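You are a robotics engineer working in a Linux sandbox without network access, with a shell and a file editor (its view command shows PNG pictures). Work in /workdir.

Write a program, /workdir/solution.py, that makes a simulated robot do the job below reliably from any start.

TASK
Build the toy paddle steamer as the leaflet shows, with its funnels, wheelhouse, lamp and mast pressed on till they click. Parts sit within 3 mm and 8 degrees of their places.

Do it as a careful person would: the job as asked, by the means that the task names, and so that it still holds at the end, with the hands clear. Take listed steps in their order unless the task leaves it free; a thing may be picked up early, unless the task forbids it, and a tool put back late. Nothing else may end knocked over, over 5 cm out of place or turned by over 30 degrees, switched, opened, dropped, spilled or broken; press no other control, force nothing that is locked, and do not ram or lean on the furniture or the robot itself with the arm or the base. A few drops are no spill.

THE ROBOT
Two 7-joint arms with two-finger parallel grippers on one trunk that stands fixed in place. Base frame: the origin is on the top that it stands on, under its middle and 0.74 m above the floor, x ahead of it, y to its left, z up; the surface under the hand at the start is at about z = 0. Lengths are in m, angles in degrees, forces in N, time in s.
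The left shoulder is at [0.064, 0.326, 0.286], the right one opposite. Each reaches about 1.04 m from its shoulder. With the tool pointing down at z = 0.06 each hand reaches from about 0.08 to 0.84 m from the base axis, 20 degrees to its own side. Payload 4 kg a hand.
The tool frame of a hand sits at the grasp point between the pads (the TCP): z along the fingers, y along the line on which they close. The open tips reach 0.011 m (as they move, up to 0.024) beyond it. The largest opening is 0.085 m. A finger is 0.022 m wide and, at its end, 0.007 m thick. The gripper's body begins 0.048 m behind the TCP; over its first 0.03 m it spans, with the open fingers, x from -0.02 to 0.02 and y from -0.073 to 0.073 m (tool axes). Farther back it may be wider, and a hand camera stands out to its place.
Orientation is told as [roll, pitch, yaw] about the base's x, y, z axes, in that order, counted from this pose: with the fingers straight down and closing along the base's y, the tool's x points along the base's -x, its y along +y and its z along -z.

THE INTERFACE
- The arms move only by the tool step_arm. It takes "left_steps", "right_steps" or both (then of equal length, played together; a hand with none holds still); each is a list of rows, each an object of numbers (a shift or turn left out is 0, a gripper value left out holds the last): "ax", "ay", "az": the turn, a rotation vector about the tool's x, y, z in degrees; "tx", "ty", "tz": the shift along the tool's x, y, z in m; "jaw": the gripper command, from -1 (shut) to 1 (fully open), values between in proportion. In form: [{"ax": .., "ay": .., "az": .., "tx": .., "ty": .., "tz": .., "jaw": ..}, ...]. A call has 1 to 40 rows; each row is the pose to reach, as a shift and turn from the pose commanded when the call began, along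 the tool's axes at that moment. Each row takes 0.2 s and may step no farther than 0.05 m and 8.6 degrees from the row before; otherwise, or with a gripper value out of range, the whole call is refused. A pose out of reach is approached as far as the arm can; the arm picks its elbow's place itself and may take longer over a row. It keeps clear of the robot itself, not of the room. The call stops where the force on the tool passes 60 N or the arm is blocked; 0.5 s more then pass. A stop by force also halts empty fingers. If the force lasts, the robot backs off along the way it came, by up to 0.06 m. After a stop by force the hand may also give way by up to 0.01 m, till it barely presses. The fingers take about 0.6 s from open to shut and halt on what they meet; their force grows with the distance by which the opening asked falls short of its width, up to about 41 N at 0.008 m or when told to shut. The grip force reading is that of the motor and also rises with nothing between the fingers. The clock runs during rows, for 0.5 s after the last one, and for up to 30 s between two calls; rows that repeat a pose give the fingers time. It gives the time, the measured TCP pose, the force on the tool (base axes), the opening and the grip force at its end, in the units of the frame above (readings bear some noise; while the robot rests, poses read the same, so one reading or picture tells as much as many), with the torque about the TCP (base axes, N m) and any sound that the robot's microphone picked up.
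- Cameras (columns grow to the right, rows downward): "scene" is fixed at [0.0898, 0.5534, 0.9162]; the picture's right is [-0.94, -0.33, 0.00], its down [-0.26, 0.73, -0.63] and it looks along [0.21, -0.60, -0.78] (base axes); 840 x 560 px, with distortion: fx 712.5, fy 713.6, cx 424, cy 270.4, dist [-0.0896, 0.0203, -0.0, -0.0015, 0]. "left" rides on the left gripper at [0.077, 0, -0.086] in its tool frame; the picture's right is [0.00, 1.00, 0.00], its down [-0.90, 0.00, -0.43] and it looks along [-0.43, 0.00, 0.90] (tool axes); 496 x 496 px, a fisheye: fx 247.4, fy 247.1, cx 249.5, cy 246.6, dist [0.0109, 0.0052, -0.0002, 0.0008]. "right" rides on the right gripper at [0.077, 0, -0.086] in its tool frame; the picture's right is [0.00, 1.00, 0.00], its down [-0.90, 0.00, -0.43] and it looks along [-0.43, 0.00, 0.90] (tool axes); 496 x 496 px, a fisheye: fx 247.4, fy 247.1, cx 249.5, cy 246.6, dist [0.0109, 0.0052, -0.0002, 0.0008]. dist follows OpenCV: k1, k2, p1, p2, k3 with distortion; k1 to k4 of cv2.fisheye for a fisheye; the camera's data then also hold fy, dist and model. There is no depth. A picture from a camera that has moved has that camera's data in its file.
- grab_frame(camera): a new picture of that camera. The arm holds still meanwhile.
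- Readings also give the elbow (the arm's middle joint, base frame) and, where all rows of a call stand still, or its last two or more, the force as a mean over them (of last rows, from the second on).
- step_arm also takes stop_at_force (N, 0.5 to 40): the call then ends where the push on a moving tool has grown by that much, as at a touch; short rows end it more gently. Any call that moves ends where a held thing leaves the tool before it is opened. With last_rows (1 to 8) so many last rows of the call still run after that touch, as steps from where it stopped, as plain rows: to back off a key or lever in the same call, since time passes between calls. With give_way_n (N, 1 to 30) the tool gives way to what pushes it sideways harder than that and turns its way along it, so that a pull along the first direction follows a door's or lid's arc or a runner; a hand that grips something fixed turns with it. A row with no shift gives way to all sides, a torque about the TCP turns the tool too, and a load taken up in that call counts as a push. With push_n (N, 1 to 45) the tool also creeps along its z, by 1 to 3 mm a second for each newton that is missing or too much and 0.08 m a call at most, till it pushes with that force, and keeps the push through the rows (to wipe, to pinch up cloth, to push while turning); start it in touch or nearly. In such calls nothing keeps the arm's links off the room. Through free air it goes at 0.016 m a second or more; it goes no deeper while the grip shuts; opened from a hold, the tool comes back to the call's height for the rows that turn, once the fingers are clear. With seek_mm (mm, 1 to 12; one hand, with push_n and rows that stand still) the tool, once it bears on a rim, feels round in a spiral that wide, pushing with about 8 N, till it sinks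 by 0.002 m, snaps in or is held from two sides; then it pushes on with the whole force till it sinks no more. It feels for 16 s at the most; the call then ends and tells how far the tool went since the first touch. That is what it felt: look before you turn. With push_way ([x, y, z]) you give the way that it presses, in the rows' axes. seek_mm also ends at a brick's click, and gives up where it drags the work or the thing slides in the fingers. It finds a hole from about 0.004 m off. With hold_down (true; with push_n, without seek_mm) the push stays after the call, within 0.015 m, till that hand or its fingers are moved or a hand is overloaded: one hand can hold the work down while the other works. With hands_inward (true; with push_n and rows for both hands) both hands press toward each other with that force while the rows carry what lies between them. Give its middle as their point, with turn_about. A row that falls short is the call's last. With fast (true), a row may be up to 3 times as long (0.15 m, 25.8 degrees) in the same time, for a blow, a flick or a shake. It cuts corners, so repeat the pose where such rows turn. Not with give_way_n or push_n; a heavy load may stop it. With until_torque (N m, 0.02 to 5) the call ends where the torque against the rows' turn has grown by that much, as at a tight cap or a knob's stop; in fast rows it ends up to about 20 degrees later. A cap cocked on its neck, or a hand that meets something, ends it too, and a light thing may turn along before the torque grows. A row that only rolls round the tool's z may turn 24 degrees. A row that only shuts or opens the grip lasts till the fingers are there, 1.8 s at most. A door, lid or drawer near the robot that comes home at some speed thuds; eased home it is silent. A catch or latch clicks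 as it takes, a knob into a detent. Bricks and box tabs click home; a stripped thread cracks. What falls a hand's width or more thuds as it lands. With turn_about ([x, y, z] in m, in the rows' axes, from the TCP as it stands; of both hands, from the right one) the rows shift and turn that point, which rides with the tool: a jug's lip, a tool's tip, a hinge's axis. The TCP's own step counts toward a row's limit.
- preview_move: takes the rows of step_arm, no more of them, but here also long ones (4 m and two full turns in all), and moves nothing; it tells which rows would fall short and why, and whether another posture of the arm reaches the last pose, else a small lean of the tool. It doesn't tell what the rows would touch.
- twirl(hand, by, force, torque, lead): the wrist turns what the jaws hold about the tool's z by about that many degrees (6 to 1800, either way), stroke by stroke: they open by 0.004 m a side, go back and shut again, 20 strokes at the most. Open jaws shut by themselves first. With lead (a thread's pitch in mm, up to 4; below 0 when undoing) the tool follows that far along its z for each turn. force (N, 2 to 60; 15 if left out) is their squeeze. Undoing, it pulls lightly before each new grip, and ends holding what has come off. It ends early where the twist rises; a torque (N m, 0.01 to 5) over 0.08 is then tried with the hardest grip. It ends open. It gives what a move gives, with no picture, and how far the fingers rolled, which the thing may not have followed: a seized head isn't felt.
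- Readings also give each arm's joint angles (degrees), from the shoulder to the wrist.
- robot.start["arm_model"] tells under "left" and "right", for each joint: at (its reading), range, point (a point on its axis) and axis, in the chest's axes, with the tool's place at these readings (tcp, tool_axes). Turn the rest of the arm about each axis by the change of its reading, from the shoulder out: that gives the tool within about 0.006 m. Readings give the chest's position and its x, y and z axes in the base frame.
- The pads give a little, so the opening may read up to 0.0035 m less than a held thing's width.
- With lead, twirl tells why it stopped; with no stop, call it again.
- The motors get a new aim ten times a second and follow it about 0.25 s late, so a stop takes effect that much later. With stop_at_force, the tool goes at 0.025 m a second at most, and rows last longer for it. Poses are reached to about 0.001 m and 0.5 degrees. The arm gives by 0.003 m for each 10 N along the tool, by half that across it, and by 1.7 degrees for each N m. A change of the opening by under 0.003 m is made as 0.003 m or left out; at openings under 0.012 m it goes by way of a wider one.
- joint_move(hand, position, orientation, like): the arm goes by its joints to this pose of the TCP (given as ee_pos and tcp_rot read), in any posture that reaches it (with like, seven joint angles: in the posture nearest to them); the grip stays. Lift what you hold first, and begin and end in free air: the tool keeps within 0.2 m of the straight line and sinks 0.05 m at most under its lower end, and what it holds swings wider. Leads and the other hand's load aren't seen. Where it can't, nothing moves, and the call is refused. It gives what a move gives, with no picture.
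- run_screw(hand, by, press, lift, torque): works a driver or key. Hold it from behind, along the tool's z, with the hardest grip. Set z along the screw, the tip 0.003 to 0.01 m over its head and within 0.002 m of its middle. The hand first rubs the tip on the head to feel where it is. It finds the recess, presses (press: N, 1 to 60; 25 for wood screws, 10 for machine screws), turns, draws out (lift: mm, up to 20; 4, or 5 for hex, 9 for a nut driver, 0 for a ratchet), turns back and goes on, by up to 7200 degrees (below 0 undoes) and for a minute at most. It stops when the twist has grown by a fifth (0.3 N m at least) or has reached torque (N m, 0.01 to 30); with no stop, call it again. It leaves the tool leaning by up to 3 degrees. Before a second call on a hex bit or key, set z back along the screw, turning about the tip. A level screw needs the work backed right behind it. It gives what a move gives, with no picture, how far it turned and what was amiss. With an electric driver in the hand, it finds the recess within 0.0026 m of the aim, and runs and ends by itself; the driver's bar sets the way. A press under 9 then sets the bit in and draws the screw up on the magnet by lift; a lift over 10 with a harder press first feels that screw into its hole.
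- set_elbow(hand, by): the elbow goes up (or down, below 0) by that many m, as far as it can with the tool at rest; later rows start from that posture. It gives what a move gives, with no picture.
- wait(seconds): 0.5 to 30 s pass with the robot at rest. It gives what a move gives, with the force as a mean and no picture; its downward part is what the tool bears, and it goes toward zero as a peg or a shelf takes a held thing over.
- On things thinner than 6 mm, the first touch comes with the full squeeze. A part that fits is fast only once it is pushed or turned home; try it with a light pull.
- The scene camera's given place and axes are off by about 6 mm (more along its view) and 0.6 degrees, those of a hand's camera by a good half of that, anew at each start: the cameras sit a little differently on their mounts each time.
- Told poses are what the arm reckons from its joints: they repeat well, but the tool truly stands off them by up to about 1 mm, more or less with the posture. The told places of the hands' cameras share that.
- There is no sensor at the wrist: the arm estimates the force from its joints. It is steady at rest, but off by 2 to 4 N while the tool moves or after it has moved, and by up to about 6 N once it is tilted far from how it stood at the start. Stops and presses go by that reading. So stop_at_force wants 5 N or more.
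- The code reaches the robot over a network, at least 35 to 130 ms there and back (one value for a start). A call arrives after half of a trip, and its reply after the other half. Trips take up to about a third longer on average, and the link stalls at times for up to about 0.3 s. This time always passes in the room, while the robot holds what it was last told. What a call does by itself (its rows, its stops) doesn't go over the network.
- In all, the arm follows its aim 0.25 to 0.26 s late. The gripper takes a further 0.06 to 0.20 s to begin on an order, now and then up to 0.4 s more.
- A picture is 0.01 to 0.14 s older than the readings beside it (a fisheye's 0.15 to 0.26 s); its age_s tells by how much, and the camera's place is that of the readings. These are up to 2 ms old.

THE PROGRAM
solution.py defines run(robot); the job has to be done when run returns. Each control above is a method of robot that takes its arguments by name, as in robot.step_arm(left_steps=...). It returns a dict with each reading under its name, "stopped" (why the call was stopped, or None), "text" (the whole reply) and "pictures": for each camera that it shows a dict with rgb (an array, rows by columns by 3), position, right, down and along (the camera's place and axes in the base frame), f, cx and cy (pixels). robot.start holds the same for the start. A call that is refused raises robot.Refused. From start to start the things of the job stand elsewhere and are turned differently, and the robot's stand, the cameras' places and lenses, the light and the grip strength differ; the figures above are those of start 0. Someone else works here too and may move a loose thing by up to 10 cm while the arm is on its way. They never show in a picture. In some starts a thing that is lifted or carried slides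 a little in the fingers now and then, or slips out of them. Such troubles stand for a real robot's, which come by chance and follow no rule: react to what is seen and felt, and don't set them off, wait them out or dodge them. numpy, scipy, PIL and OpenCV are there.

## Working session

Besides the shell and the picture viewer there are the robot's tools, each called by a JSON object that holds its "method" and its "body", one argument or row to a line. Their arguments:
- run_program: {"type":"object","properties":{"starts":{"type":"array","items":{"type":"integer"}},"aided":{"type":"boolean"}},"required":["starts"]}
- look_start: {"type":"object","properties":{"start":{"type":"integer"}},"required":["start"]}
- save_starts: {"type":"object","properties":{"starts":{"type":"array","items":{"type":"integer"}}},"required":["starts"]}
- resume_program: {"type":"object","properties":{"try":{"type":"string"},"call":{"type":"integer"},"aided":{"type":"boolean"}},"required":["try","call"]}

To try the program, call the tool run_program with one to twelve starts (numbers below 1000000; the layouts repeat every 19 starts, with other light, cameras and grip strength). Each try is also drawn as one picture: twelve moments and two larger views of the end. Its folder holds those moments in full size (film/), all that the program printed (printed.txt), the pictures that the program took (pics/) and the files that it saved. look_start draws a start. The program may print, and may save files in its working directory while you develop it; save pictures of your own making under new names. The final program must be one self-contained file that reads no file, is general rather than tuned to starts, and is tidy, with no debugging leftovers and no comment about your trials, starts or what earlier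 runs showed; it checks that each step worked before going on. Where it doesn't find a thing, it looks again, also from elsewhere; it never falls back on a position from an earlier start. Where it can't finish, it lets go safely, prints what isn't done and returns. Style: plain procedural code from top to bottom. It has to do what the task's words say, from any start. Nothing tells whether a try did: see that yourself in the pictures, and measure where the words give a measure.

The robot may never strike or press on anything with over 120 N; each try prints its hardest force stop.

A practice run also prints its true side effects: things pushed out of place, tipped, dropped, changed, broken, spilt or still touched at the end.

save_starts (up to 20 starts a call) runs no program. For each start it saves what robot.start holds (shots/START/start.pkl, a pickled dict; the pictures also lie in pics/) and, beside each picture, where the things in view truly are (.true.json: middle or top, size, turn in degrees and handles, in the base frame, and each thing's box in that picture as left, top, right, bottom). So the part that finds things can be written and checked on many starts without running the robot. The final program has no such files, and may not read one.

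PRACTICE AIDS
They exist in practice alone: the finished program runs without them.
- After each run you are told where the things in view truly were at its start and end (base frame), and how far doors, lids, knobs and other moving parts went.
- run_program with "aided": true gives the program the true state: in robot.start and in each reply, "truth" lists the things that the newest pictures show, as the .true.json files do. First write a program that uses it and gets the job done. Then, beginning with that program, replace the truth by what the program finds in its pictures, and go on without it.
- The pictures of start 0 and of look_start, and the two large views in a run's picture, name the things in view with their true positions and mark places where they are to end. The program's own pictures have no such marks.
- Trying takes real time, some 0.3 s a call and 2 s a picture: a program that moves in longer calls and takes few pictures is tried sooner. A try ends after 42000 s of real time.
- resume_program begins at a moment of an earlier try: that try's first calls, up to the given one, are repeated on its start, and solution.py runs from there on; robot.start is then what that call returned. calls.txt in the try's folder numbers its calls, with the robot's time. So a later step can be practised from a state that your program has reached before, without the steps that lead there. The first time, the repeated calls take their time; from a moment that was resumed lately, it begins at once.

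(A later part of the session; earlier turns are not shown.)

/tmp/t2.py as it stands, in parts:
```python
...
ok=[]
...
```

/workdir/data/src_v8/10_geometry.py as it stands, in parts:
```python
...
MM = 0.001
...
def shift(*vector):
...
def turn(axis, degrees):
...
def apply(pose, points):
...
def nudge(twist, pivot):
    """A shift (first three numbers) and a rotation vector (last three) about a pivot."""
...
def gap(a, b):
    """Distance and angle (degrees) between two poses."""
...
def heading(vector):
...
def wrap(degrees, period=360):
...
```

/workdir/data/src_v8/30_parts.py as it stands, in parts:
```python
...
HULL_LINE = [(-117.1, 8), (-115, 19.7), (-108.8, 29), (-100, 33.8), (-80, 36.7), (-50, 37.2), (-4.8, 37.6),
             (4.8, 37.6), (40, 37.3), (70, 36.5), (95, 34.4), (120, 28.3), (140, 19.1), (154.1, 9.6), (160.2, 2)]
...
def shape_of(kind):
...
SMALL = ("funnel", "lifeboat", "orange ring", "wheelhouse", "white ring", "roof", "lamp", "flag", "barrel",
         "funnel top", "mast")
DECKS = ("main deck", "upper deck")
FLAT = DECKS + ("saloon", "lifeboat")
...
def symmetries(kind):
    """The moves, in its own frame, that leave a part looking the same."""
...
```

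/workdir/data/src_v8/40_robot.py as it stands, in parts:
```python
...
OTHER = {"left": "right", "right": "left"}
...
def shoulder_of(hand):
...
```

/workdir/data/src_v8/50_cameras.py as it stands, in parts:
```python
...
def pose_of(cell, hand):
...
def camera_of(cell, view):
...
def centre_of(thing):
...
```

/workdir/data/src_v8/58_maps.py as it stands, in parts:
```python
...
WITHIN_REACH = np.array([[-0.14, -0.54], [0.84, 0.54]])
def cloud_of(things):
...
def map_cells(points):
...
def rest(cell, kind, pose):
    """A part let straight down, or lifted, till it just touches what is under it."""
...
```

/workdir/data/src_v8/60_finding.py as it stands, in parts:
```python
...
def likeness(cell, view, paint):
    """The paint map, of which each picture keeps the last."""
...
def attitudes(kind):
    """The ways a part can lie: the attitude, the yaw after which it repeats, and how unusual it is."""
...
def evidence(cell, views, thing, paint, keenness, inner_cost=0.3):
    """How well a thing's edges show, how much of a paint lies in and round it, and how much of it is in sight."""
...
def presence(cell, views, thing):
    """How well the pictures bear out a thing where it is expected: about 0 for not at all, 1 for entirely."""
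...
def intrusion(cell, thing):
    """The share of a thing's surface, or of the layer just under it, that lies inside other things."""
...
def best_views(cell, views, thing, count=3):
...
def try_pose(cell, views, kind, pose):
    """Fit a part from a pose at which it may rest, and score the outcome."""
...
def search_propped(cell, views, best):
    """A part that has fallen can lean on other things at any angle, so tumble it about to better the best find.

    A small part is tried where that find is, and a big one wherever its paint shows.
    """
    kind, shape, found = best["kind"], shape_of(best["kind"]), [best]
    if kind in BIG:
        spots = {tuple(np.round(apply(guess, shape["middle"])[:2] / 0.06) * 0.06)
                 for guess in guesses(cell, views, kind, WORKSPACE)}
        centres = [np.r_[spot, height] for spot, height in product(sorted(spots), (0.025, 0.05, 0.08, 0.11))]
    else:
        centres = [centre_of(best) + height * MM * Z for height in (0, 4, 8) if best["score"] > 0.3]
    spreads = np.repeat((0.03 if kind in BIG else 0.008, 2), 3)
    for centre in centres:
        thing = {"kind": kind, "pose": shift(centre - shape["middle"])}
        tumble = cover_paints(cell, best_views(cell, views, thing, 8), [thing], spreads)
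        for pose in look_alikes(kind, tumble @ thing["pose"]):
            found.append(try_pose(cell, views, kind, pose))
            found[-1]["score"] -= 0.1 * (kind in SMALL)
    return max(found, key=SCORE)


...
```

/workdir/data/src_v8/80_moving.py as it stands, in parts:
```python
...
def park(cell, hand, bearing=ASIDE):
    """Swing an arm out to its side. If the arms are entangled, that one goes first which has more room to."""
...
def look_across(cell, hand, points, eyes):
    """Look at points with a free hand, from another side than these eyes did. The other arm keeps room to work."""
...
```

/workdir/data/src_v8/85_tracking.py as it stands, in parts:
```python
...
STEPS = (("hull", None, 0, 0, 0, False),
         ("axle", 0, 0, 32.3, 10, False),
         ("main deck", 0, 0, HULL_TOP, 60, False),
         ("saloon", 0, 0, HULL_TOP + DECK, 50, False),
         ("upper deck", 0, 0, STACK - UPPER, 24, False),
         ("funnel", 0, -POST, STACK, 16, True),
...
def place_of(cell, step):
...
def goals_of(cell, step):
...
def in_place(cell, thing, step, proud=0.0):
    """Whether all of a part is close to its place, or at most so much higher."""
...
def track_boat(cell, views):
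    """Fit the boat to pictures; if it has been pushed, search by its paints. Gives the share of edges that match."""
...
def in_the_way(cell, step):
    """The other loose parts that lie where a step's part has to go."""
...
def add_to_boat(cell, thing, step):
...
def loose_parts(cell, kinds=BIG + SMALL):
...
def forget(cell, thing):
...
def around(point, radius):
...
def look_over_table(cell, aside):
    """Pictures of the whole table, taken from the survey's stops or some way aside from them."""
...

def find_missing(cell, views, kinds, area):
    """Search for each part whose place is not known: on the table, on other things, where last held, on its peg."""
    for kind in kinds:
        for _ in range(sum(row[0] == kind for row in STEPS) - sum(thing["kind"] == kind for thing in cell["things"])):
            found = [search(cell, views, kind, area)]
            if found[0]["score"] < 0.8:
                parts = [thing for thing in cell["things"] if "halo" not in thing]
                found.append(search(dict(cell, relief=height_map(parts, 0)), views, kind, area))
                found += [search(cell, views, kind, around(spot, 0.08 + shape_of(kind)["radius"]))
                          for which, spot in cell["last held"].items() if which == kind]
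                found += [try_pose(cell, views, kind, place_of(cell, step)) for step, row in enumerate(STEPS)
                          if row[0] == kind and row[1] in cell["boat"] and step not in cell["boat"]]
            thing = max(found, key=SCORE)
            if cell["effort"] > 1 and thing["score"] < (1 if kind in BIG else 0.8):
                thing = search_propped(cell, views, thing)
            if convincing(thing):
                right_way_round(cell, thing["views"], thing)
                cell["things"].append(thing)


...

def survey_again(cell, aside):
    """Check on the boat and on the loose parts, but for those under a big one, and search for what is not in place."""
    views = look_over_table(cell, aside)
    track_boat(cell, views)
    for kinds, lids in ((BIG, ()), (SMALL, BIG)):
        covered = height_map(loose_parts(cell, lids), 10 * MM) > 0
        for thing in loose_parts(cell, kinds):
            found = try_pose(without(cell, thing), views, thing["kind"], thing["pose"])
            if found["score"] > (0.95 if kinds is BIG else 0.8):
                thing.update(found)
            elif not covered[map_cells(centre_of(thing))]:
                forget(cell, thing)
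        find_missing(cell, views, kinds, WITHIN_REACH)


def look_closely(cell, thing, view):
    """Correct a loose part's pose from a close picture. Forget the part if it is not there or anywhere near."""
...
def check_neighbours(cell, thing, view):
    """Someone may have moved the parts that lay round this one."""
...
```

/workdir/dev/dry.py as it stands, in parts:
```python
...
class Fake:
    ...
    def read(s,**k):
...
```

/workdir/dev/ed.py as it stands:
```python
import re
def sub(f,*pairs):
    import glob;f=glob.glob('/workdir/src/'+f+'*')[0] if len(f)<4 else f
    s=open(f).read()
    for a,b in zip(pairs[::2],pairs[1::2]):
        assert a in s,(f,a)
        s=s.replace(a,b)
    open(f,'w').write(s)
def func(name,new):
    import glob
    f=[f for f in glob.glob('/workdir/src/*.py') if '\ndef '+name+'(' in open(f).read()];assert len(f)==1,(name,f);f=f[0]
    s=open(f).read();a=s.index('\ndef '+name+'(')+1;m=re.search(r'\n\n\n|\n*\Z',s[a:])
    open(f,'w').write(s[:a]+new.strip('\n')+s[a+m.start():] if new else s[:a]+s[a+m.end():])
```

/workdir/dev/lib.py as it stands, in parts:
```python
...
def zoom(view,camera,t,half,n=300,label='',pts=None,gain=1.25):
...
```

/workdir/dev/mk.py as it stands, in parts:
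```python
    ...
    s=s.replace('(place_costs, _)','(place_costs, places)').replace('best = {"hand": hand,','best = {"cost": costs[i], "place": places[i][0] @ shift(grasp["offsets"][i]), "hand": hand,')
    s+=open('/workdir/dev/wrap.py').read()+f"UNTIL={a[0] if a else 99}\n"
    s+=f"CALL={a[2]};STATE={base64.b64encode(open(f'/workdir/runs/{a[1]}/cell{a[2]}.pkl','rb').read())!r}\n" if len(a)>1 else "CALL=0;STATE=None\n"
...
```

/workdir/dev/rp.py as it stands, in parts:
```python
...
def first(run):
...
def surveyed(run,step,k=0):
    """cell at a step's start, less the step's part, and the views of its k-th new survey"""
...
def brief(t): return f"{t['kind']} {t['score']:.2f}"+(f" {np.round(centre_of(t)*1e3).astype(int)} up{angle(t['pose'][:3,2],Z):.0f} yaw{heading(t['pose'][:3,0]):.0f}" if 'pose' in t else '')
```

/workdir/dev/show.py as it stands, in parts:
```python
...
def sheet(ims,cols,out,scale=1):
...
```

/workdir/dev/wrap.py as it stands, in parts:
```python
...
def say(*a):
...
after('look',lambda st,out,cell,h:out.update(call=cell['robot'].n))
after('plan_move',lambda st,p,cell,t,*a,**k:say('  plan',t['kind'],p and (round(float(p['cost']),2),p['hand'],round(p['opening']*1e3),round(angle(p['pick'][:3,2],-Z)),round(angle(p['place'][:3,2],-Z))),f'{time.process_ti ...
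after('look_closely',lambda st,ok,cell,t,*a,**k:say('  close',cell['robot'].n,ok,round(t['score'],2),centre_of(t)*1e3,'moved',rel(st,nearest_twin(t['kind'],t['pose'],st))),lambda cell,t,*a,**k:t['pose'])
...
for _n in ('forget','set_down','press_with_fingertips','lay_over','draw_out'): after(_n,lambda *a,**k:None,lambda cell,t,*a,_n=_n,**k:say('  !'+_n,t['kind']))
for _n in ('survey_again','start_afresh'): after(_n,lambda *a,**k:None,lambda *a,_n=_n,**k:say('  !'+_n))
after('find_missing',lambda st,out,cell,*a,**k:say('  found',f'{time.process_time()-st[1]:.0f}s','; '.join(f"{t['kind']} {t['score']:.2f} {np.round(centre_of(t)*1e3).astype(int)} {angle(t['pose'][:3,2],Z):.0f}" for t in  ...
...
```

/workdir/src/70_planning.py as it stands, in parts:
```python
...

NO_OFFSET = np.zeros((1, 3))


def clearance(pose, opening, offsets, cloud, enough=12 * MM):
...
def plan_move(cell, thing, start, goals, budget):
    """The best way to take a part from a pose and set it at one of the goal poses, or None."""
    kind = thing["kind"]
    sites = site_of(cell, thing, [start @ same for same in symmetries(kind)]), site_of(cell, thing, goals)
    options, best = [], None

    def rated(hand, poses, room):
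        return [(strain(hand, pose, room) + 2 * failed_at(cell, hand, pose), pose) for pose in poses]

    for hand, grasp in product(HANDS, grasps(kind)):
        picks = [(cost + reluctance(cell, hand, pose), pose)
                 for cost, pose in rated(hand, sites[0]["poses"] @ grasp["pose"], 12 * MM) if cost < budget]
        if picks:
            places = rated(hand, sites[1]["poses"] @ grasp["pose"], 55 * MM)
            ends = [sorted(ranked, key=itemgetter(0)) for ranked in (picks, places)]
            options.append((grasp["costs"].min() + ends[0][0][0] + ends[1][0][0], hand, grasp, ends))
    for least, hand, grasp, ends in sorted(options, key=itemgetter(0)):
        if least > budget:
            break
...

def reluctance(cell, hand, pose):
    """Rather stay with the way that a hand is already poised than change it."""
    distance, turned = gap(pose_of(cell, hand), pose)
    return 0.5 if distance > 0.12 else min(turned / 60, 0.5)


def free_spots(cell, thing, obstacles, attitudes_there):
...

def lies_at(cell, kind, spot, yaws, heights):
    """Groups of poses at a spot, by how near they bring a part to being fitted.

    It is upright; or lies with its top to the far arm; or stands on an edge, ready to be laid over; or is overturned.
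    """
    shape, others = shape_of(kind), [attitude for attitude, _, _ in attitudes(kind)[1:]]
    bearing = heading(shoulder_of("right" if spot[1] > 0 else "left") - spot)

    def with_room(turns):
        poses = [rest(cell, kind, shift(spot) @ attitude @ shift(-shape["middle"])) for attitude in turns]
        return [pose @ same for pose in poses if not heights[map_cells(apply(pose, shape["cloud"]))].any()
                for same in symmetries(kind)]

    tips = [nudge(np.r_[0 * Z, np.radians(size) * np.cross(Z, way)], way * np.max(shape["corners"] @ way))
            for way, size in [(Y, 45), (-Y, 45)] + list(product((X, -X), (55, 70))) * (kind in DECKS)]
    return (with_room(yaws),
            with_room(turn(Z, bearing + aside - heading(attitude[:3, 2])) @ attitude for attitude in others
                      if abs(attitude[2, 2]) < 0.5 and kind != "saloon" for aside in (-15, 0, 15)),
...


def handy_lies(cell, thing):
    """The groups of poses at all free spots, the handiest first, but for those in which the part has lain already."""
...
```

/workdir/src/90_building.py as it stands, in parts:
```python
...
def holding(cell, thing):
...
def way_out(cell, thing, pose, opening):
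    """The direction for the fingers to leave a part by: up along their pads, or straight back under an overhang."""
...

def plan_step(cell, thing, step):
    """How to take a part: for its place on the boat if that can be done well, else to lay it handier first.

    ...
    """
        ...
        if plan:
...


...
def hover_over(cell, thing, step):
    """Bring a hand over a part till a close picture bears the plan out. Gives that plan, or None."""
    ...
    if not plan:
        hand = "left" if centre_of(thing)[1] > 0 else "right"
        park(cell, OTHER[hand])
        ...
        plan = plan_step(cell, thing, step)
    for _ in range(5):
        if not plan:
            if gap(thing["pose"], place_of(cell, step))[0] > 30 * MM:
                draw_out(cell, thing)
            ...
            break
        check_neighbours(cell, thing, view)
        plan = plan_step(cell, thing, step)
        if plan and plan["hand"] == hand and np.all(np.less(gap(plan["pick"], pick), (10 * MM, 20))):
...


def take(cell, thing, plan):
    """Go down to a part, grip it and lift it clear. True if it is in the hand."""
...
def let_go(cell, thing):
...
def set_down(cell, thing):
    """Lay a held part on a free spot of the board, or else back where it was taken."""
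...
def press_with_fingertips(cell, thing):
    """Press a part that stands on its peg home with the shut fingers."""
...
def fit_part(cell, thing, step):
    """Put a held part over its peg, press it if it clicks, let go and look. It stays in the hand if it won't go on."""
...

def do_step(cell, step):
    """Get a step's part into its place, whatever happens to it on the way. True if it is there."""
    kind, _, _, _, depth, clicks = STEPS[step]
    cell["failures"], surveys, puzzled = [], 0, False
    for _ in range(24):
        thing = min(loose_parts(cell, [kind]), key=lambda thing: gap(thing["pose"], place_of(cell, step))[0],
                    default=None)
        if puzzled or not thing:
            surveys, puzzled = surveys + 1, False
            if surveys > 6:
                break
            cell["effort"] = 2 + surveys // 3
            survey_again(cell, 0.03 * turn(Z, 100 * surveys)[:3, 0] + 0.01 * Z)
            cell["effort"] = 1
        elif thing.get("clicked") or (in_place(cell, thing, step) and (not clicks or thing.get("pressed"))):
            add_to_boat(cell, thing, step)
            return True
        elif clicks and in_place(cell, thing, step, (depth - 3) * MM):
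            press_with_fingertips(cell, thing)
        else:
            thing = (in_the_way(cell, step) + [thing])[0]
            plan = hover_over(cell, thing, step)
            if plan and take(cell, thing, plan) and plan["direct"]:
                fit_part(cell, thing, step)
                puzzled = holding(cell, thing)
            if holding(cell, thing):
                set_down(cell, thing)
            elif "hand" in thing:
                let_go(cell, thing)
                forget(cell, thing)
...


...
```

```bash
cd /workdir && export OMP_NUM_THREADS=1 && python - <<'E'
exec(open('dev/ed.py').read())
func('lies_at','''
def lies_at(cell, thing, spot, yaws, heights):
    """Groups of poses at a spot, by how near they bring a part to being fitted.

    It is upright; or lies with its top to the far arm; or stands on an edge, ready to be laid over; or is overturned,
    but so that it can be stood on an edge.
    """
    kind, shape = thing["kind"], shape_of(thing["kind"])
    others = [attitude for attitude, _, _ in attitudes(kind)[1:]]
    bearing = heading(shoulder_of("right" if spot[1] > 0 else "left") - spot)

    def with_room(turns):
        poses = [rest(cell, kind, shift(spot) @ attitude @ shift(-shape["middle"])) for attitude in turns]
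        return [pose @ same for pose in poses if not heights[map_cells(apply(pose, shape["cloud"]))].any()
                for same in symmetries(kind)]

    upright = with_room(yaws)
    lying = with_room(turn(Z, bearing + aside - heading(attitude[:3, 2])) @ attitude for attitude in others
                      if abs(attitude[2, 2]) < 0.5 and kind != "saloon" for aside in (-15, 0, 15))
    tips = [nudge(np.r_[0 * Z, np.radians(size) * np.cross(Z, way)], way * np.max(shape["corners"] @ way))
            for way, size in [(Y, 45), (-Y, 45)] + list(product((X, -X), (55, 70))) * (kind in DECKS)]
    on_edge = [pose @ tip for pose in upright for tip in tips if kind in FLAT]
    overturned = with_room(yaw @ attitude for attitude in others if attitude[2, 2] < -0.5 for yaw in yaws)
    return (upright, lying, on_edge,
            [pose for pose in overturned if not on_edge or plan_move(cell, thing, pose, on_edge, EASY)])
''')
sub('70','lies_at(cell, kind, spot','lies_at(cell, thing, spot','NO_OFFSET = np.zeros((1, 3))\n','NO_OFFSET = np.zeros((1, 3))\nEASY, AWKWARD = 7.5, 18\n')
func('plan_step','''
def destinations(cell, thing, step):
    """Where to take a part: to its place on the boat if that can be done well, else to lay it handier first.

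    In a tight spot a small part may be taken askew, since it turns to fit the pads as they shut.
    """
    for budget in (EASY, AWKWARD):
        if thing["kind"] == STEPS[step][0]:
            yield goals_of(cell, step), True, 0, budget
        lies = handy_lies(cell, thing) if len(thing.get("lain", [])) < 6 else []
        for skew, goals in product((0, 20, -20) if thing["kind"] in SMALL else (0,), lies):
            yield goals, False, skew, budget


def plan_step(cell, thing, step):
    """How to take a part for the first destination that it can be brought to, or None."""
    for goals, direct, skew, budget in destinations(cell, thing, step):
        gripped = nudge(np.r_[0 * Z, np.radians(skew) * Z], centre_of(thing)) @ thing["pose"]
        plan = plan_move(cell, thing, gripped, goals, budget)
        if plan:
            way = way_out(cell, thing, plan["pick"], plan["opening"])
            lift = (25 if way[2] > 0.99 else 65) * MM
            hover = cloud_of([thing])[:, 2].max() - plan["pick"][2, 3] + lift + 20 * MM
            return dict(plan, direct=direct, gripped=gripped, way=way, lift=lift, hover=hover)
    return None
''')
E
cat > /tmp/t5.py <<'E'
exec(open('/workdir/dev/rp.py').read())
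T,cell,views=surveyed('039_start157',8,1)
cell['effort']=2
track_boat(cell,views)
ims=[]
for yaw in (0,30,60,90,120,150):
    p=shift(.349,-.064,.0215)@turn(Z,yaw)@turn(Y,-90)@shift(-shape_of('funnel top')['middle'])
    t=try_pose(cell,views,'funnel top',p);print(brief(t),[v['call'] for v in t['views']],np.round(evidence(cell,t['views'],t,'black',1),2).tolist(),round(presence(cell,t['views'],t),2),intrusion(cell,t))
for v in views:
    ims.append(zoom(v,camera_of(cell,v),np.array([.349,-.064,.02]),.05,220,v['call']))
    w=dict(v,rgb=np.dstack([likeness(cell,v,'black')*200]*3));ims.append(zoom(w,camera_of(cell,v),np.array([.349,-.064,.02]),.05,220,v['call']))
sheet(ims,8,'pics/a.png')
E
(python /tmp/t2.py 039_start159 2 | tail -14;python /tmp/t2.py 039_start150 4 | tail -20) > /tmp/o1 2>&1 & python /tmp/t5.py; wait; cat /tmp/o1
```

```text
funnel top 0.40 [348 -64  22] up90 yaw113 [429, 410, 426] [0.41, 0.67, 0.46, 1.0] 0.57 0.0
funnel top 0.15 [346 -63  22] up90 yaw-151 [429, 410, 426] [0.1, 0.61, 0.45, 0.94] 0.18 0.042735042735042736
funnel top 0.16 [345 -63  22] up90 yaw-124 [429, 410, 426] [0.12, 0.68, 0.48, 0.82] 0.24 0.15384615384615385
funnel top 0.10 [344 -64  22] up90 yaw-88 [429, 410, 426] [0.06, 0.66, 0.49, 0.73] 0.17 0.19658119658119658
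funnel top 0.12 [347 -64  22] up90 yaw-64 [429, 410, 426] [0.13, 0.57, 0.52, 0.9] 0.26 0.1111111111111111
funnel top 0.39 [348 -64  22] up90 yaw-15 [429, 410, 426] [0.4, 0.67, 0.46, 1.0] 0.55 0.0
  plan main deck None 0.1s
  plan main deck None 0.1s
  plan main deck (5.38, 'left', 22, 83, 25) 2.7s
  plan main deck (5.38, 'left', 22, 83, 25) 2.8s
  plan main deck (5.38, 'left', 22, 83, 25) 2.7s
  plan main deck (4.47, 'left', 22, 79, 30) 2.2s
  plan main deck (4.47, 'left', 22, 79, 30) 2.2s
  plan main deck (4.47, 'left', 22, 79, 30) 2.3s
  plan main deck (5.02, 'right', 70, 30, 8) 3.8s
  plan main deck (5.02, 'right', 70, 30, 8) 3.8s
  plan main deck (5.02, 'right', 70, 30, 8) 3.7s
  plan main deck (5.68, 'left', 70, 30, 8) 1.3s
  plan main deck (5.68, 'left', 70, 30, 8) 1.3s
  plan main deck (5.68, 'left', 70, 30, 8) 1.3s
  plan upper deck None 0.1s
  plan upper deck None 0.1s
  plan upper deck None 0.3s
  plan upper deck None 0.3s
  plan upper deck None 0.3s
  plan upper deck (4.72, 'right', 66, 52, 57) 0.3s
  plan upper deck (4.72, 'right', 66, 52, 57) 0.3s
  plan upper deck (4.72, 'right', 66, 52, 57) 0.3s
  plan upper deck (4.15, 'right', 66, 52, 57) 0.1s
  plan upper deck (4.15, 'right', 66, 52, 57) 0.1s
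  plan upper deck (4.15, 'right', 66, 52, 57) 0.1s
  plan upper deck (1.65, 'right', 66, 15, 15) 0.1s
  plan upper deck (1.65, 'right', 66, 15, 15) 0.1s
  plan upper deck (1.65, 'right', 66, 15, 15) 0.1s
  plan upper deck (1.79, 'right', 66, 15, 15) 0.2s
  plan upper deck (1.79, 'right', 66, 15, 15) 0.2s
  plan upper deck (1.79, 'right', 66, 15, 15) 0.2s
  plan upper deck (2.06, 'right', 66, 15, 15) 0.3s
  plan upper deck (2.06, 'right', 66, 15, 15) 0.3s
  plan upper deck (2.06, 'right', 66, 15, 15) 0.2s
```

View /workdir/pics/a.png

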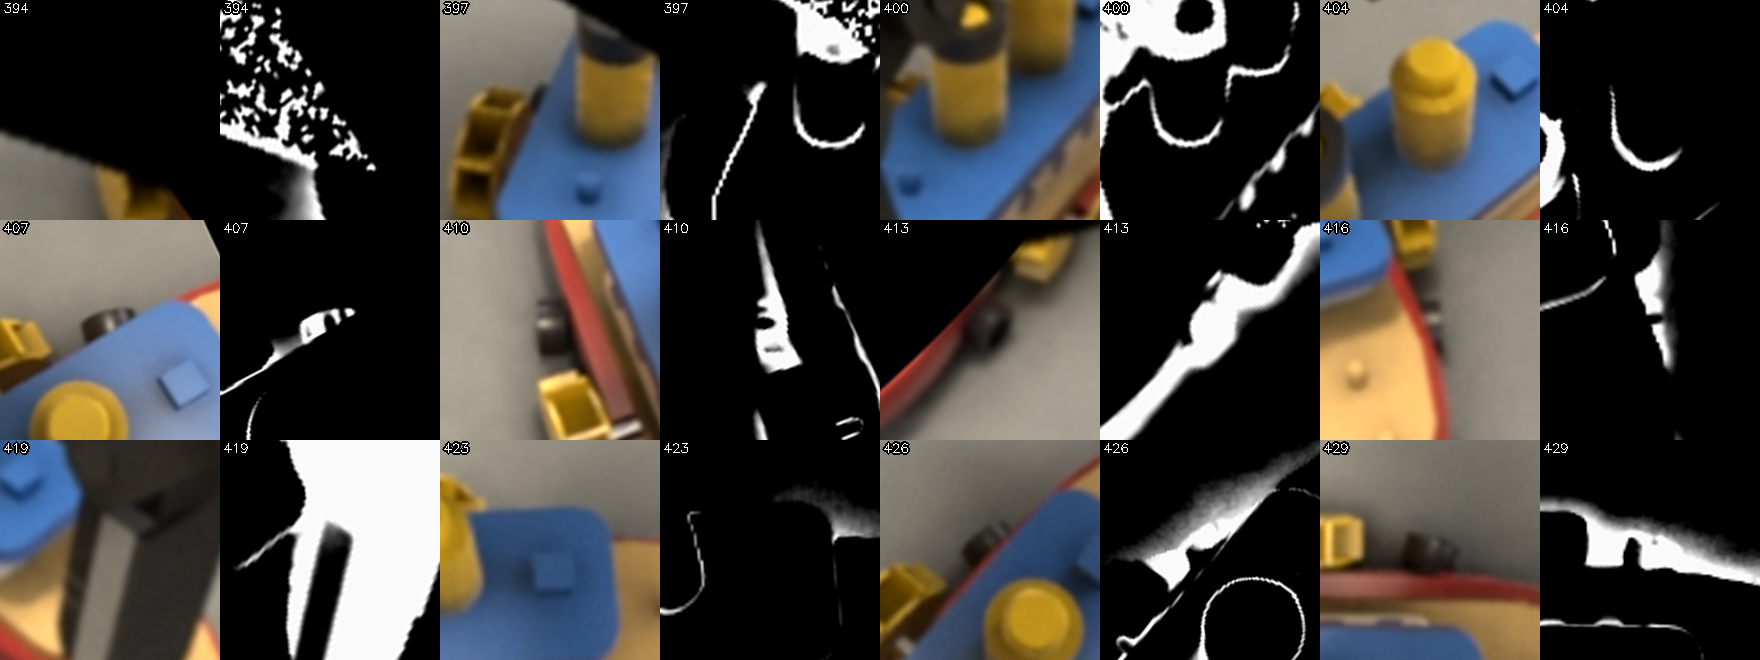

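```bash
cd /workdir && export OMP_NUM_THREADS=1 && cat dev/mm.py && python - <<'E'
exec(open('dev/ed.py').read())
sub('85','''def find_missing(''','''def hand_near(point):
    return "left" if point[1] > 0 else "right"


def look_along_hull(cell):
    """Pictures of the four quarters of the hull's foot, which the boat hides from above."""
    views = []
    for end, side in product((1, -1), (1, -1)):
        foot = np.array([(x, side * (y + 6), 8) for x, y in HULL_LINE if x * end > 30]) * MM
        foot = apply(cell["boat"][0]["pose"], foot)
        hand = hand_near(foot.mean(0))
        park(cell, OTHER[hand])
        views.append(look_across(cell, hand, foot, []))
    return views


def find_missing(''',
'''    """Check on the boat and on the loose parts, but for those under a big one, and search for what is not in place."""
    views = look_over_table(cell, aside)
    track_boat(cell, views)
''','''    """Check on the boat and on the loose parts, but for those under a big one, and search for what is not in place.

    Till the main deck is on, what falls on a wheel can lever the axle out of its slot.
    """
    views = look_over_table(cell, aside)
    track_boat(cell, views)
    if max(cell["boat"]) == 1 and presence(cell, best_views(cell, views, cell["boat"][1]), cell["boat"][1]) < 0.2:
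        del cell["boat"][1]
''',
'''        find_missing(cell, views, kinds, WITHIN_REACH)
''','''        find_missing(cell, views, kinds, WITHIN_REACH)
    if not loose_parts(cell, [wanted]):
        find_missing(cell, look_along_hull(cell), [wanted], around(centre_of(cell["boat"][0]), 0.18))
''','def survey_again(cell, aside):','def survey_again(cell, wanted, aside):')
sub('90','''hand = "left" if centre_of(thing)[1] > 0 else "right"''','hand = hand_near(centre_of(thing))')
func('do_step','''
def do_step(cell, step):
    """Get a step's part into its place, whatever happens to it on the way. True if it is there."""
    kind, _, _, _, depth, clicks = STEPS[step]
    cell["failures"], surveys, puzzled = [], 0, False
    for _ in range(24):
        parts = sorted(loose_parts(cell, [kind]), key=lambda part: gap(part["pose"], place_of(cell, step))[0])
        if parts and not puzzled:
            thing = parts[0]
            if thing.get("clicked") or (in_place(cell, thing, step) and (not clicks or thing.get("pressed"))):
                add_to_boat(cell, thing, step)
                return True
            if clicks and in_place(cell, thing, step, (depth - 3) * MM):
                press_with_fingertips(cell, thing)
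                continue
        parts = in_the_way(cell, step) + parts
        if parts and not puzzled:
            puzzled = not handle(cell, parts[0], step)
            continue
        surveys, puzzled = surveys + 1, False
        if surveys > 6:
            break
        cell["effort"] = 2 + surveys // 3
        survey_again(cell, kind, 0.03 * turn(Z, 100 * surveys)[:3, 0] + 0.01 * Z)
        cell["effort"] = 1
        if step - 1 not in cell["boat"] and not do_step(cell, step - 1):
            break
    return False
''')
sub('90','''def do_step(''','''def handle(cell, thing, step):
    """Take a part, and fit it or lay it down handier. False if it was lost on the way or would not go on."""
    plan, refused = hover_over(cell, thing, step), False
    if plan and take(cell, thing, plan) and plan["direct"]:
        fit_part(cell, thing, step)
        refused = holding(cell, thing)
    if holding(cell, thing):
        set_down(cell, thing)
    elif "hand" in thing:
        let_go(cell, thing)
        forget(cell, thing)
        return False
    return not refused


def do_step(''')
sub('60','''            found.append(try_pose(cell, views, kind, pose))
            found[-1]["score"] -= 0.1 * (kind in SMALL)
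''','''            thing = try_pose(cell, views, kind, pose)
            if rest(cell, kind, thing["pose"])[2, 3] < thing["pose"][2, 3] + 5 * MM:
                found.append(dict(thing, score=thing["score"] - 0.1 * (kind in SMALL)))
''')
E
```

```text
# mm.py run:resumecall:until[:patch] ... : dev build that holds several checkpoints, chosen by the start's clock
import sys,glob,base64,pickle,re,os
os.system('python /workdir/dev/mk.py');M={}
for a in sys.argv[1:]:
    run,call,until,*p=a.split(':',3);call=int(call);d=f'/workdir/runs/{run}'
    n=max(k for k in (int(re.findall(r'cell(\d+)',f)[0]) for f in glob.glob(d+'/cell*.pkl')) if k<=call);rec=pickle.load(open(d+'/rec.pkl','rb'))
    clock=[rec[k][1]['clock'] for k in rec if k<=call and 'clock' in rec[k][1]][-1]
    lose="cell.update(without(cell,min(loose_parts(cell,[STEPS[cell['step']][0]]),key=lambda t,c=cell:gap(t['pose'],place_of(c,c['step']))[0])))" if n<call else ''
    M[clock]=(call,int(until),p[0] if p else lose,base64.b64encode(open(f'{d}/cell{n}.pkl','rb').read()));print(a,n,clock)
open('/workdir/solution.py','a').write(f'''MULTI={M!r}
_run2=run
def run(robot):
    global CALL,UNTIL,PATCH,STATE
    CALL,UNTIL,PATCH,STATE=MULTI[min(MULTI,key=lambda c:abs(c-robot.start['clock']))];_run2(robot)
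''')
```

```bash
cd /workdir && export OMP_NUM_THREADS=1 && python - <<'E'
exec(open('dev/ed.py').read())
func('reluctance','''
def reluctance(cell, hand, pose):
    """Rather stay with the way that a hand is already poised than change it, the more so after each change."""
    distance, turned = gap(pose_of(cell, hand), pose)
    return (0.5 + cell.get("changes", 0)) * (1 if distance > 0.14 else min(turned / 30, 1))
''')
sub('90','''    for _ in range(5):
        if not plan:
            if gap(''','''    for changes in range(5):
        if not plan:
            if gap(''','''        check_neighbours(cell, thing, view)
        plan = plan_step(cell, thing, step)''','''        check_neighbours(cell, thing, view)
        plan = plan_step(dict(cell, changes=changes), thing, step)''')
sub('/workdir/dev/wrap.py',"lambda st,p,cell,t,*a,**k:say('  plan'","lambda st,p,cell,t,*a,**k:sys._getframe(2).f_code.co_name!='plan_step' or say('  plan'","('survey_again','start_afresh')","('survey_again','start_afresh','look_along_hull')")
E
python dev/mm.py 039_start151:79:3 039_start159:124:3 039_start150:179:5 039_start157:353:9
```

```text
039_start151:79:3 61 237.5
039_start159:124:3 111 314.7
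039_start150:179:5 167 436.4
039_start157:353:9 340 875.6
```

{"method": "resume_program", "body": {
  "try": "039_start151",
  "call": 79
}}

```text
start 151: the program ran to its end; ended at 626 s after 144 calls; force stops 0; side effects: none; picture: runs/040_start151/film.png
truly, at the start (base frame, m): paddle wheel axle middle [0.158, 0.209, 0.033], turned -133.0 degrees; main deck middle [0.405, -0.025, 0.025], turned -90.0 degrees; boat saloon middle [0.2, -0.02, 0.022], turned -90.0 degrees; upper deck middle [0.192, -0.343, 0.018], turned 49.0 degrees; funnel top middle [0.447, 0.345, 0.012], turned -40.0 degrees; funnel top middle [0.499, -0.397, 0.006], turned 152.0 degrees; wheelhouse roof middle [0.216, 0.318, 0.014], turned -73.0 degrees; lifeboat middle [0.199, -0.227, 0.016], turned 42.0 degrees; lifebuoy ring middle [0.205, 0.11, 0.014], turned -90.0 degrees; lifebuoy ring middle [0.385, -0.217, 0.014], turned -57.0 degrees; cargo barrel middle [0.373, -0.408, 0.01], turned -9.0 degrees; boat flag middle [0.514, -0.284, 0.01], turned -2.0 degrees; boat funnel middle [0.328, 0.173, 0.021], turned -73.0 degrees; boat funnel middle [0.335, -0.22, 0.032], turned -90.0 degrees; boat wheelhouse middle [0.291, 0.227, 0.024], turned -119.0 degrees; boat lamp middle [0.293, 0.377, 0.008], turned 127.0 degrees
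truly, at the end (base frame, m): paddle wheel axle middle [0.308, -0.002, 0.041], turned -98.0 degrees; main deck middle [0.305, -0.021, 0.065], turned -98.0 degrees; boat saloon middle [0.2, -0.02, 0.022], turned -90.0 degrees; upper deck middle [0.192, -0.343, 0.018], turned 49.0 degrees; funnel top middle [0.448, 0.345, 0.012], turned -40.0 degrees; funnel top middle [0.499, -0.397, 0.006], turned 152.0 degrees; wheelhouse roof middle [0.216, 0.318, 0.014], turned -73.0 degrees; lifeboat middle [0.199, -0.227, 0.016], turned 42.0 degrees; lifebuoy ring middle [0.205, 0.11, 0.014], turned -90.0 degrees; lifebuoy ring middle [0.385, -0.217, 0.014], turned -57.0 degrees; cargo barrel middle [0.373, -0.408, 0.01], turned -9.0 degrees; boat flag middle [0.514, -0.284, 0.01], turned -2.0 degrees; boat funnel middle [0.328, 0.173, 0.021], turned -73.0 degrees; boat funnel middle [0.335, -0.22, 0.032], turned -90.0 degrees; boat wheelhouse middle [0.291, 0.227, 0.024], turned -119.0 degrees; boat lamp middle [0.293, 0.377, 0.008], turned 127.0 degrees
```

{"method": "resume_program", "body": {
  "try": "039_start159",
  "call": 124
}}

```text
start 159: the program ran to its end; ended at 1293 s after 292 calls; force stops 0; side effects: none; picture: runs/041_start159/film.png
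truly, at the start (base frame, m): paddle wheel axle middle [0.218, 0.177, 0.033], turned -81.0 degrees; main deck middle [0.455, -0.025, 0.025], turned -90.0 degrees; boat saloon middle [0.25, -0.02, 0.022], turned -90.0 degrees; upper deck middle [0.272, -0.307, 0.018], turned -151.0 degrees; funnel top middle [0.32, 0.285, 0.015], turned 43.0 degrees; funnel top middle [0.64, -0.313, 0.006], turned -173.0 degrees; wheelhouse roof middle [0.385, 0.347, 0.011], turned 41.0 degrees; lifeboat middle [0.255, -0.132, 0.016], turned -173.0 degrees; lifebuoy ring middle [0.255, 0.11, 0.014], turned -90.0 degrees; lifebuoy ring middle [0.34, -0.213, 0.014], turned 11.0 degrees; cargo barrel middle [0.431, -0.378, 0.019], turned -91.0 degrees; boat flag middle [0.501, -0.333, 0.019], turned 101.0 degrees; boat funnel middle [0.378, 0.149, 0.021], turned -88.0 degrees; boat funnel middle [0.461, -0.21, 0.021], turned 102.0 degrees; boat wheelhouse middle [0.487, 0.166, 0.024], turned 108.0 degrees; boat lamp middle [0.273, 0.338, 0.017], turned -60.0 degrees
truly, at the end (base frame, m): paddle wheel axle middle [0.359, -0.006, 0.041], turned -90.0 degrees; main deck middle [0.51, 0.012, 0.016], turned -90.0 degrees; boat saloon middle [0.25, -0.021, 0.022], turned -90.0 degrees; upper deck middle [0.272, -0.307, 0.018], turned -151.0 degrees; funnel top middle [0.64, -0.313, 0.006], turned -173.0 degrees; wheelhouse roof middle [0.385, 0.347, 0.011], turned 41.0 degrees; lifeboat middle [0.255, -0.132, 0.016], turned -173.0 degrees; lifebuoy ring middle [0.34, -0.213, 0.014], turned 11.0 degrees; cargo barrel middle [0.431, -0.378, 0.019], turned -91.0 degrees; boat flag middle [0.501, -0.333, 0.019], turned 101.0 degrees; boat funnel middle [0.378, 0.149, 0.021], turned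 -88.0 degrees; boat funnel middle [0.461, -0.21, 0.021], turned 102.0 degrees; boat wheelhouse middle [0.488, 0.163, 0.024], turned 153.0 degrees; boat lamp middle [0.273, 0.338, 0.017], turned -60.0 degrees; boat mast middle [0.455, -0.28, 0.051], turned -90.0 degrees; tooth mug middle [0.53, -0.368, -0.161], turned -90.0 degrees
Not done: main deck not fitted, saloon not fitted, upper deck not fitted, funnel not fitted, funnel not fitted, funnel top not fitted, funnel top not fitted, wheelhouse not fitted, roof not fitted, lifeboat not fitted, lamp not fitted, orange ring not fitted, white ring not fitted, barrel not fitted, mast not fitted, flag not fitted
```

```bash
cd /workdir; cat > dev/lf.sh <<'E'
# lf.sh run lines : whole log, filtered
grep -v " press \| take \|raise_elbow\|look_across\|set_fingers\| rise \|forget mast\|line_up\| down \|set_down [0-9]\|None\|!way" /workdir/runs/$1/log.txt | grep -v "\(travel\|park\).*el[0-9]*$" | sed 's/[0-9]*s\/[0-9]* //; s/ el[0-9]*//; s/  */ /g' | cut -c1-170 | tail -n +${3:-1} | head -$2
E
bash dev/lf.sh 040_start151 40; echo =====; bash dev/lf.sh 041_start159 110
```

```text
STEP 2 main deck call 79 MB 82
 !survey_again
 !forget axle
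 found 201s main deck 0.99 [368 5 72] 23; axle 0.52 [323 -27 37] 0
 !forget barrel
 !forget funnel top
 found 100s barrel 0.72 [ 373 -409 10] 90; funnel top 0.75 [ 500 -398 6] 0; mast 0.72 [ 405 -281 50] 0
STEP 1 axle call 117 MB 269
 plan main deck (5.31, 'left', 70, 44, 23) 4.6s
 close 120 True 1.12 [367.1 6.3 72.4] moved [-1.4 -0.5 0.8] [-0.1 0. -0. ]
 plan main deck (5.21, 'left', 70, 44, 23) 4.8s
 !set_down main deck
 129 l let_go 4 [406.3 250.1 83.5] F [ 2. -1. -1.] w63.2
 plan axle (3.33, 'right', 30, 0, 0) 2.8s
 !forget axle
 close 132 False 0.52 [323.1 -27.3 36.8] moved [ 0. -0. -0.] [ 0. 0. -0.]
 !survey_again
 found 129s axle 0.83 [329 -19 60] 80
 !forget barrel
 !forget funnel top
 found 99s barrel 0.68 [ 374 -409 10] 90; funnel top 0.76 [ 500 -398 6] 0; mast 0.75 [ 405 -281 50] 0
 plan axle (1.84, 'right', 30, 22, 0) 1.1s
 close 176 True 0.81 [329.3 -21.4 61.4] moved [-0.8 0.6 2.4] [ 0.9 -0. -0. ]
 plan axle (1.4, 'right', 30, 22, 0) 0.6s
 held True 0.71 m 0.81 hull [-4.2 2.5 -0. ] [ 0. -0. -7.3] slid [-5.5 1.1 3.4] [-1. 13.5 -0.4] off [-19.5 1. 4.7] [-7.3 0. 2.9]
 held True 0.62 m 0.78 hull [0.1 0.2 0. ] [-0. 0. -0.1] slid [ 0.7 -0.3 -0. ] [-0. 0.8 0.2] off [-19.2 0.2 11.1] [-0.1 0. -0.2]
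 short -0.2
 197 r let_go 4 [258.9 5.9 130.9] F [-1. -0. 0.] w22.9
 seen axle True True 0.83 hull [ 0. -0.1 0. ] [0. 0. 0.1] off [ 0.3 -0.8 0.4] [-0.1 0. -0.7]
 plan main deck (4.12, 'left', 70, 8, 8) 2.6s
 close 204 True 1.06 [406.6 138.4 25.2] moved [-0.4 -0.8 0. ] [-0. 0. -0.1]
 plan main deck (3.62, 'left', 70, 8, 8) 2.2s
 held True 0.92 m 0.58 hull [ 0.2 0.2 -0. ] [-0. 0. -0.2] slid [ 0.1 -0.6 -0.4] [-0. 0.1 0.1] 
 short 0.0
 219 l let_go 4 [315.1 51.3 121.6] F [-1. -1. -0.] w63.2
 seen main deck True True 1.2 hull [-0.1 -0.1 -0. ] [0. 0. 0.1] off [ 0. 0. -0.5] [-0.1 0. -0.2]
STEP 3 saloon call 223 MB 301
=====
STEP 2 main deck call 124 MB 82
 !survey_again
 !turned main deck [ 0. 0. 10.] [180. -0. 0.]
 found 117s main deck 1.04 [394 -31 58] 151
 !forget funnel top
 found 7s funnel top 0.81 [322 285 15] 0
 plan main deck (5.37, 'left', 22, 83, 25) 3.1s
 close 165 True 0.84 [394.5 -30.4 58.1] moved [-0.8 -0.5 0.5] [0.1 0.3 0.1]
 plan main deck (5.0, 'left', 22, 83, 25) 1.3s
 !set_down main deck
 !lay_over main deck
 173 l lay_over 32 [454.6 63.4 165.3] F [-1. -2. 5.] w37.2 {'stopped': 'stopped in row 20 (left hand): the force on the tool changed by as much as was asked; the commande
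 175 l let_go 4 [453.3 79.5 207.6] F [ 1. -3. -0.] w42.2
 plan main deck (4.0, 'left', 70, 1, 0) 3.9s
 !turned main deck [ 0. -0. 10.] [180. -0. 0.]
 close 178 True 0.92 [510.7 17. 19.6] moved [-16.1 50.6 26. ] [154.6 1.4 -5.2]
 !draw_out main deck
 180 l draw_out 18 [510.9 17.1 74.2] F [ 0. -2. -0.] w0.0
 181 l draw_out 15 [476.5 -3.3 73.5] F [-1. -1. -2.] w0.0
 !forget main deck
 !survey_again
 found 97s main deck 1.05 [513 17 18] 154
 found 73s mast 0.74 [ 456 -281 50] 0
 close 223 True 1.03 [510.1 17.2 20.6] moved [-0.8 2.9 -1.2] [-1.5 -0. 0.3]
 plan main deck (10.12, 'right', 22, 62, 83) 3.1s
 close 228 True 0.88 [509.9 16.4 19.8] moved [0.9 0. 0.7] [1. 0.1 0.1]
 !draw_out main deck
 230 l draw_out 18 [510.2 16.5 73.5] F [-0. -2. 0.] w0.0
 231 l draw_out 15 [475.7 -3.2 72.3] F [-1. -1. -2.] w0.0
 !forget main deck
 !survey_again
 !turned main deck [-0. -0. 10.] [180. -0. 0.]
 found 157s main deck 0.94 [510 17 20] 154
 found 0s 
 close 275 True 0.98 [510.3 17.4 20.1] moved [-0.8 -0. 0. ] [-0.1 0.1 0.1]
 !draw_out main deck
 277 l draw_out 18 [510.1 17.2 74.5] F [-1. -2. -2.] w0.0
 278 l draw_out 15 [475.6 -3.2 73.6] F [ 0. -2. 0.] w0.0
 !forget main deck
 !survey_again
 !turned main deck [-0. 0. 10.] [180. -0. -0.]
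 found 172s main deck 0.92 [510 17 20] 153
 !forget funnel top
 found 23s funnel top 0.76 [ 633 -312 18] 0
 close 320 True 0.98 [510.3 17.5 20. ] moved [-0.9 -0.3 -0. ] [-0.1 0.2 0.2]
 !draw_out main deck
 322 l draw_out 18 [510.1 17. 74.4] F [-0. -2. -1.] w0.0
 323 l draw_out 15 [475.3 -3.1 73.7] F [-1. -3. 1.] w0.0
 !forget main deck
 !survey_again
 found 129s main deck 0.83 [509 32 19] 163
 !forget funnel top
 found 76s funnel top 0.87 [321 285 15] 0; mast 0.79 [ 455 -281 50] 0
 close 365 True 0.74 [511.1 24.5 16.5] moved [ 7.1 -2.9 1.9] [-0.1 1.1 0.3]
 !draw_out main deck
 367 l draw_out 18 [511.3 24.2 63.9] F [-0. -1. -0.] w0.0
 368 l draw_out 15 [476.4 4.2 62.1] F [ 1. -1. -1.] w0.0
 !forget main deck
 !survey_again
 found 12s main deck 1.10 [511 13 17] 163
 found 0s 
 close 410 True 0.97 [511.4 13.5 16.3] moved [-0.8 0.7 0.6] [4.3 0.4 0.3]
 !draw_out main deck
 412 l draw_out 18 [511.2 13.6 67.1] F [-2. -1. -1.] w0.0
 413 l draw_out 15 [477.1 -6.3 66.2] F [ 1. -2. -1.] w0.0
 !forget main deck
```

```bash
cd /workdir && grep -c '!draw_out' runs/0[34]*/log.txt | grep -v ':0'; for r in runs/0[34]*/log.txt; do grep -h '!draw_out' $r | sort | uniq -c | sed "s|^|$r|"; done; cat src/40*; grep -l "Not done" runs/0[23]*/printed.txt | while read f; do echo $f $(cut -c1-50 $f | tail -1); done
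```

```text
runs/038_start140/log.txt:6
runs/039_start150/log.txt:3
runs/039_start153/log.txt:1
runs/039_start155/log.txt:1
runs/039_start159/log.txt:5
runs/041_start159/log.txt:6
runs/038_start140/log.txt      6   !draw_out lifeboat
runs/039_start150/log.txt      3   !draw_out upper deck
runs/039_start153/log.txt      1   !draw_out lifeboat
runs/039_start155/log.txt      1   !draw_out white ring
runs/039_start159/log.txt      5   !draw_out main deck
runs/041_start159/log.txt      6   !draw_out main deck
# ---------------------------------------------------------------- the robot's body

SIDE = {"left": 1, "right": -1}
OTHER = {"left": "right", "right": "left"}
UPPER_ARM, FOREARM, WRIST, FOLDED = 0.4208, 0.3143, 0.3095, 0.29
OPEN = 0.085
LENS = np.array([0.077, 0, -0.086])
RELEASE = 2.5 * MM
BETWEEN_ARMS = 22 * MM
ASIDE, FAR_OUT = 24, 60


def tip_reach(opening):
    """How far the finger tips reach beyond the TCP."""
    return np.sqrt(0.0575 ** 2 - (0.037 - (OPEN - opening) / 2) ** 2) - 0.033


@lru_cache(maxsize=200)
def hand_boxes(opening):
    """The hand as boxes in the tool frame: low corners and high corners. The pads come first."""
    y, tip = opening / 2 / MM, tip_reach(opening) / MM
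    outer = max(y + 32, 64)
    finger = [(-11, y, tip - 38, 11, y + 7.5, tip), (-11, y + 6, tip - 40, 11, y + 13.5, tip - 7),
              (-14, y + 3, tip - 56, 14, y + 32, tip - 41),
              (-19.5, min(y, 8 + y / 2), -62, 19.5, y + 15, tip - 38),
              (-14, y + 10, -62, 14, max(y + 32, 50), tip - 54), (-20, 0, -95, 20, outer, -50)]
    boxes = [(x0, min(s * y0, s * y1), z0, x1, max(s * y0, s * y1), z1)
             for x0, y0, z0, x1, y1, z1 in finger for s in (1, -1)]
    boxes += [(-18, -25, -90, 18, 25, -48), (-30, -38, -100, 30, 38, -85), (-39, -39, -145, 39, 39, -98),
              (-58, -20, -125, -30, 20, -86), (62, -17, -115, 99, 17, -80), (35, -10, -125, 70, 10, -100),
              (30, -47, -178, 76, 47, -138), (-44, -44, -260, 44, 44, -145), (-52, -52, -360, 52, 52, -260)]
    boxes = np.array(boxes) * MM
    return boxes[:, :3], boxes[:, 3:]


@lru_cache(maxsize=200)
def hand_points(opening, spacing):
    """Points that fill the hand's boxes, their corners included."""
    return np.vstack([np.stack(np.meshgrid(*(np.linspace(a, b, int((b - a) / spacing) + 2)
                                             for a, b in zip(low, high))), -1).reshape(-1, 3)
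                      for low, high in zip(*hand_boxes(opening))])


def shoulder_of(hand):
    return np.array([0.06, 0.33 * SIDE[hand], 0.2857])


def posture(hand, pose, swivel=0.0):
    """Joint angles, elbow and wrist for a tool pose, with the elbow swung aside by swivel degrees."""
    shoulder = shoulder_of(hand)
    wrist = pose[:3, 3] - WRIST * pose[:3, 2]
    line = wrist - shoulder
    span = length(line)
    bend = np.arccos(np.clip((span ** 2 - UPPER_ARM ** 2 - FOREARM ** 2) / (2 * UPPER_ARM * FOREARM), -1, 1))
    lean = np.arccos(line[2] / span) - np.arctan2(FOREARM * np.sin(bend), UPPER_ARM + FOREARM * np.cos(bend))
    upper = turn(line, swivel) @ turn(Z, heading(line)) @ turn(Y, np.degrees(lean))
    rest = (upper @ turn(Y, np.degrees(bend))).T @ pose @ np.diag([-1, -1, 1, 1])
    first, last = euler_zyz(upper), euler_zyz(rest)
    if abs(first[2]) > 90:
        first = wrap(first * [1, -1, 1] + [180, 0, 180])
    side = SIDE[hand]
    joints = np.r_[first * [-side, 1, side], np.degrees(bend), last * [side, 1, side]]
    return joints, shoulder + UPPER_ARM * upper[:3, 2], wrist


def euler_zyz(m):
    return np.degrees([np.arctan2(m[1, 2], m[0, 2]), np.arccos(np.clip(m[2, 2], -1, 1)),
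                       np.arctan2(m[2, 1], -m[2, 0])])


def polar_of(hand, pose, last_joint):
    """A pose as its arm sees it: bearing, distance, height, lean (two numbers) and spin."""
    line = pose[:3, 3] - shoulder_of(hand)
    local = turn(Z, -heading(line)) @ pose
    lean = unit(np.cross(-Z, local[:3, 2])) * angle(-Z, local[:3, 2])
    spin = heading((turn(lean, -length(lean)) @ local)[:3, 0])
    near = -SIDE[hand] * last_joint
    return np.array([heading(line), length(line[:2]), pose[2, 3], *lean[:2], near + wrap(spin - near)])


def from_polar(hand, polar):
    bearing, distance, height, lean_x, lean_y, spin = polar
    return (shift(shoulder_of(hand) * [1, 1, 0]) @ turn(Z, bearing) @ shift(distance, 0, height)
            @ turn([lean_x, lean_y, 0], np.hypot(lean_x, lean_y)) @ turn(Z, spin + 180) @ DOWN)


runs/021_start127/printed.txt Not done: upper deck not fitted, funnel not fitted
runs/022_start130/printed.txt Not done: main deck not fitted, saloon not fitted,
runs/022_start131/printed.txt Not done: lamp not fitted, orange ring not fitted,
runs/022_start132/printed.txt Not done: mast not fitted, flag not fitted
runs/022_start133/printed.txt Not done: upper deck not fitted, funnel not fitted
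runs/022_start134/printed.txt Not done: upper deck not fitted, funnel not fitted
runs/028_start139/printed.txt Not done: funnel top not fitted, wheelhouse not fi
runs/036_start140/printed.txt Not done: lifeboat not fitted, lamp not fitted, or
runs/036_start141/printed.txt Not done: flag not fitted
runs/036_start142/printed.txt Not done: mast not fitted, flag not fitted
runs/036_start143/printed.txt Not done: flag not fitted
runs/036_start144/printed.txt Not done: flag not fitted
runs/036_start145/printed.txt Not done: mast not fitted, flag not fitted
runs/036_start147/printed.txt Not done: flag not fitted
runs/036_start149/printed.txt Not done: flag not fitted
runs/038_start140/printed.txt Not done: lifeboat not fitted, lamp not fitted, or
runs/039_start150/printed.txt Not done: upper deck not fitted, funnel not fitted
runs/039_start151/printed.txt Not done: main deck not fitted, saloon not fitted,
runs/039_start157/printed.txt Not done: funnel top not fitted, wheelhouse not fi
runs/039_start159/printed.txt Not done: main deck not fitted, saloon not fitted,
```

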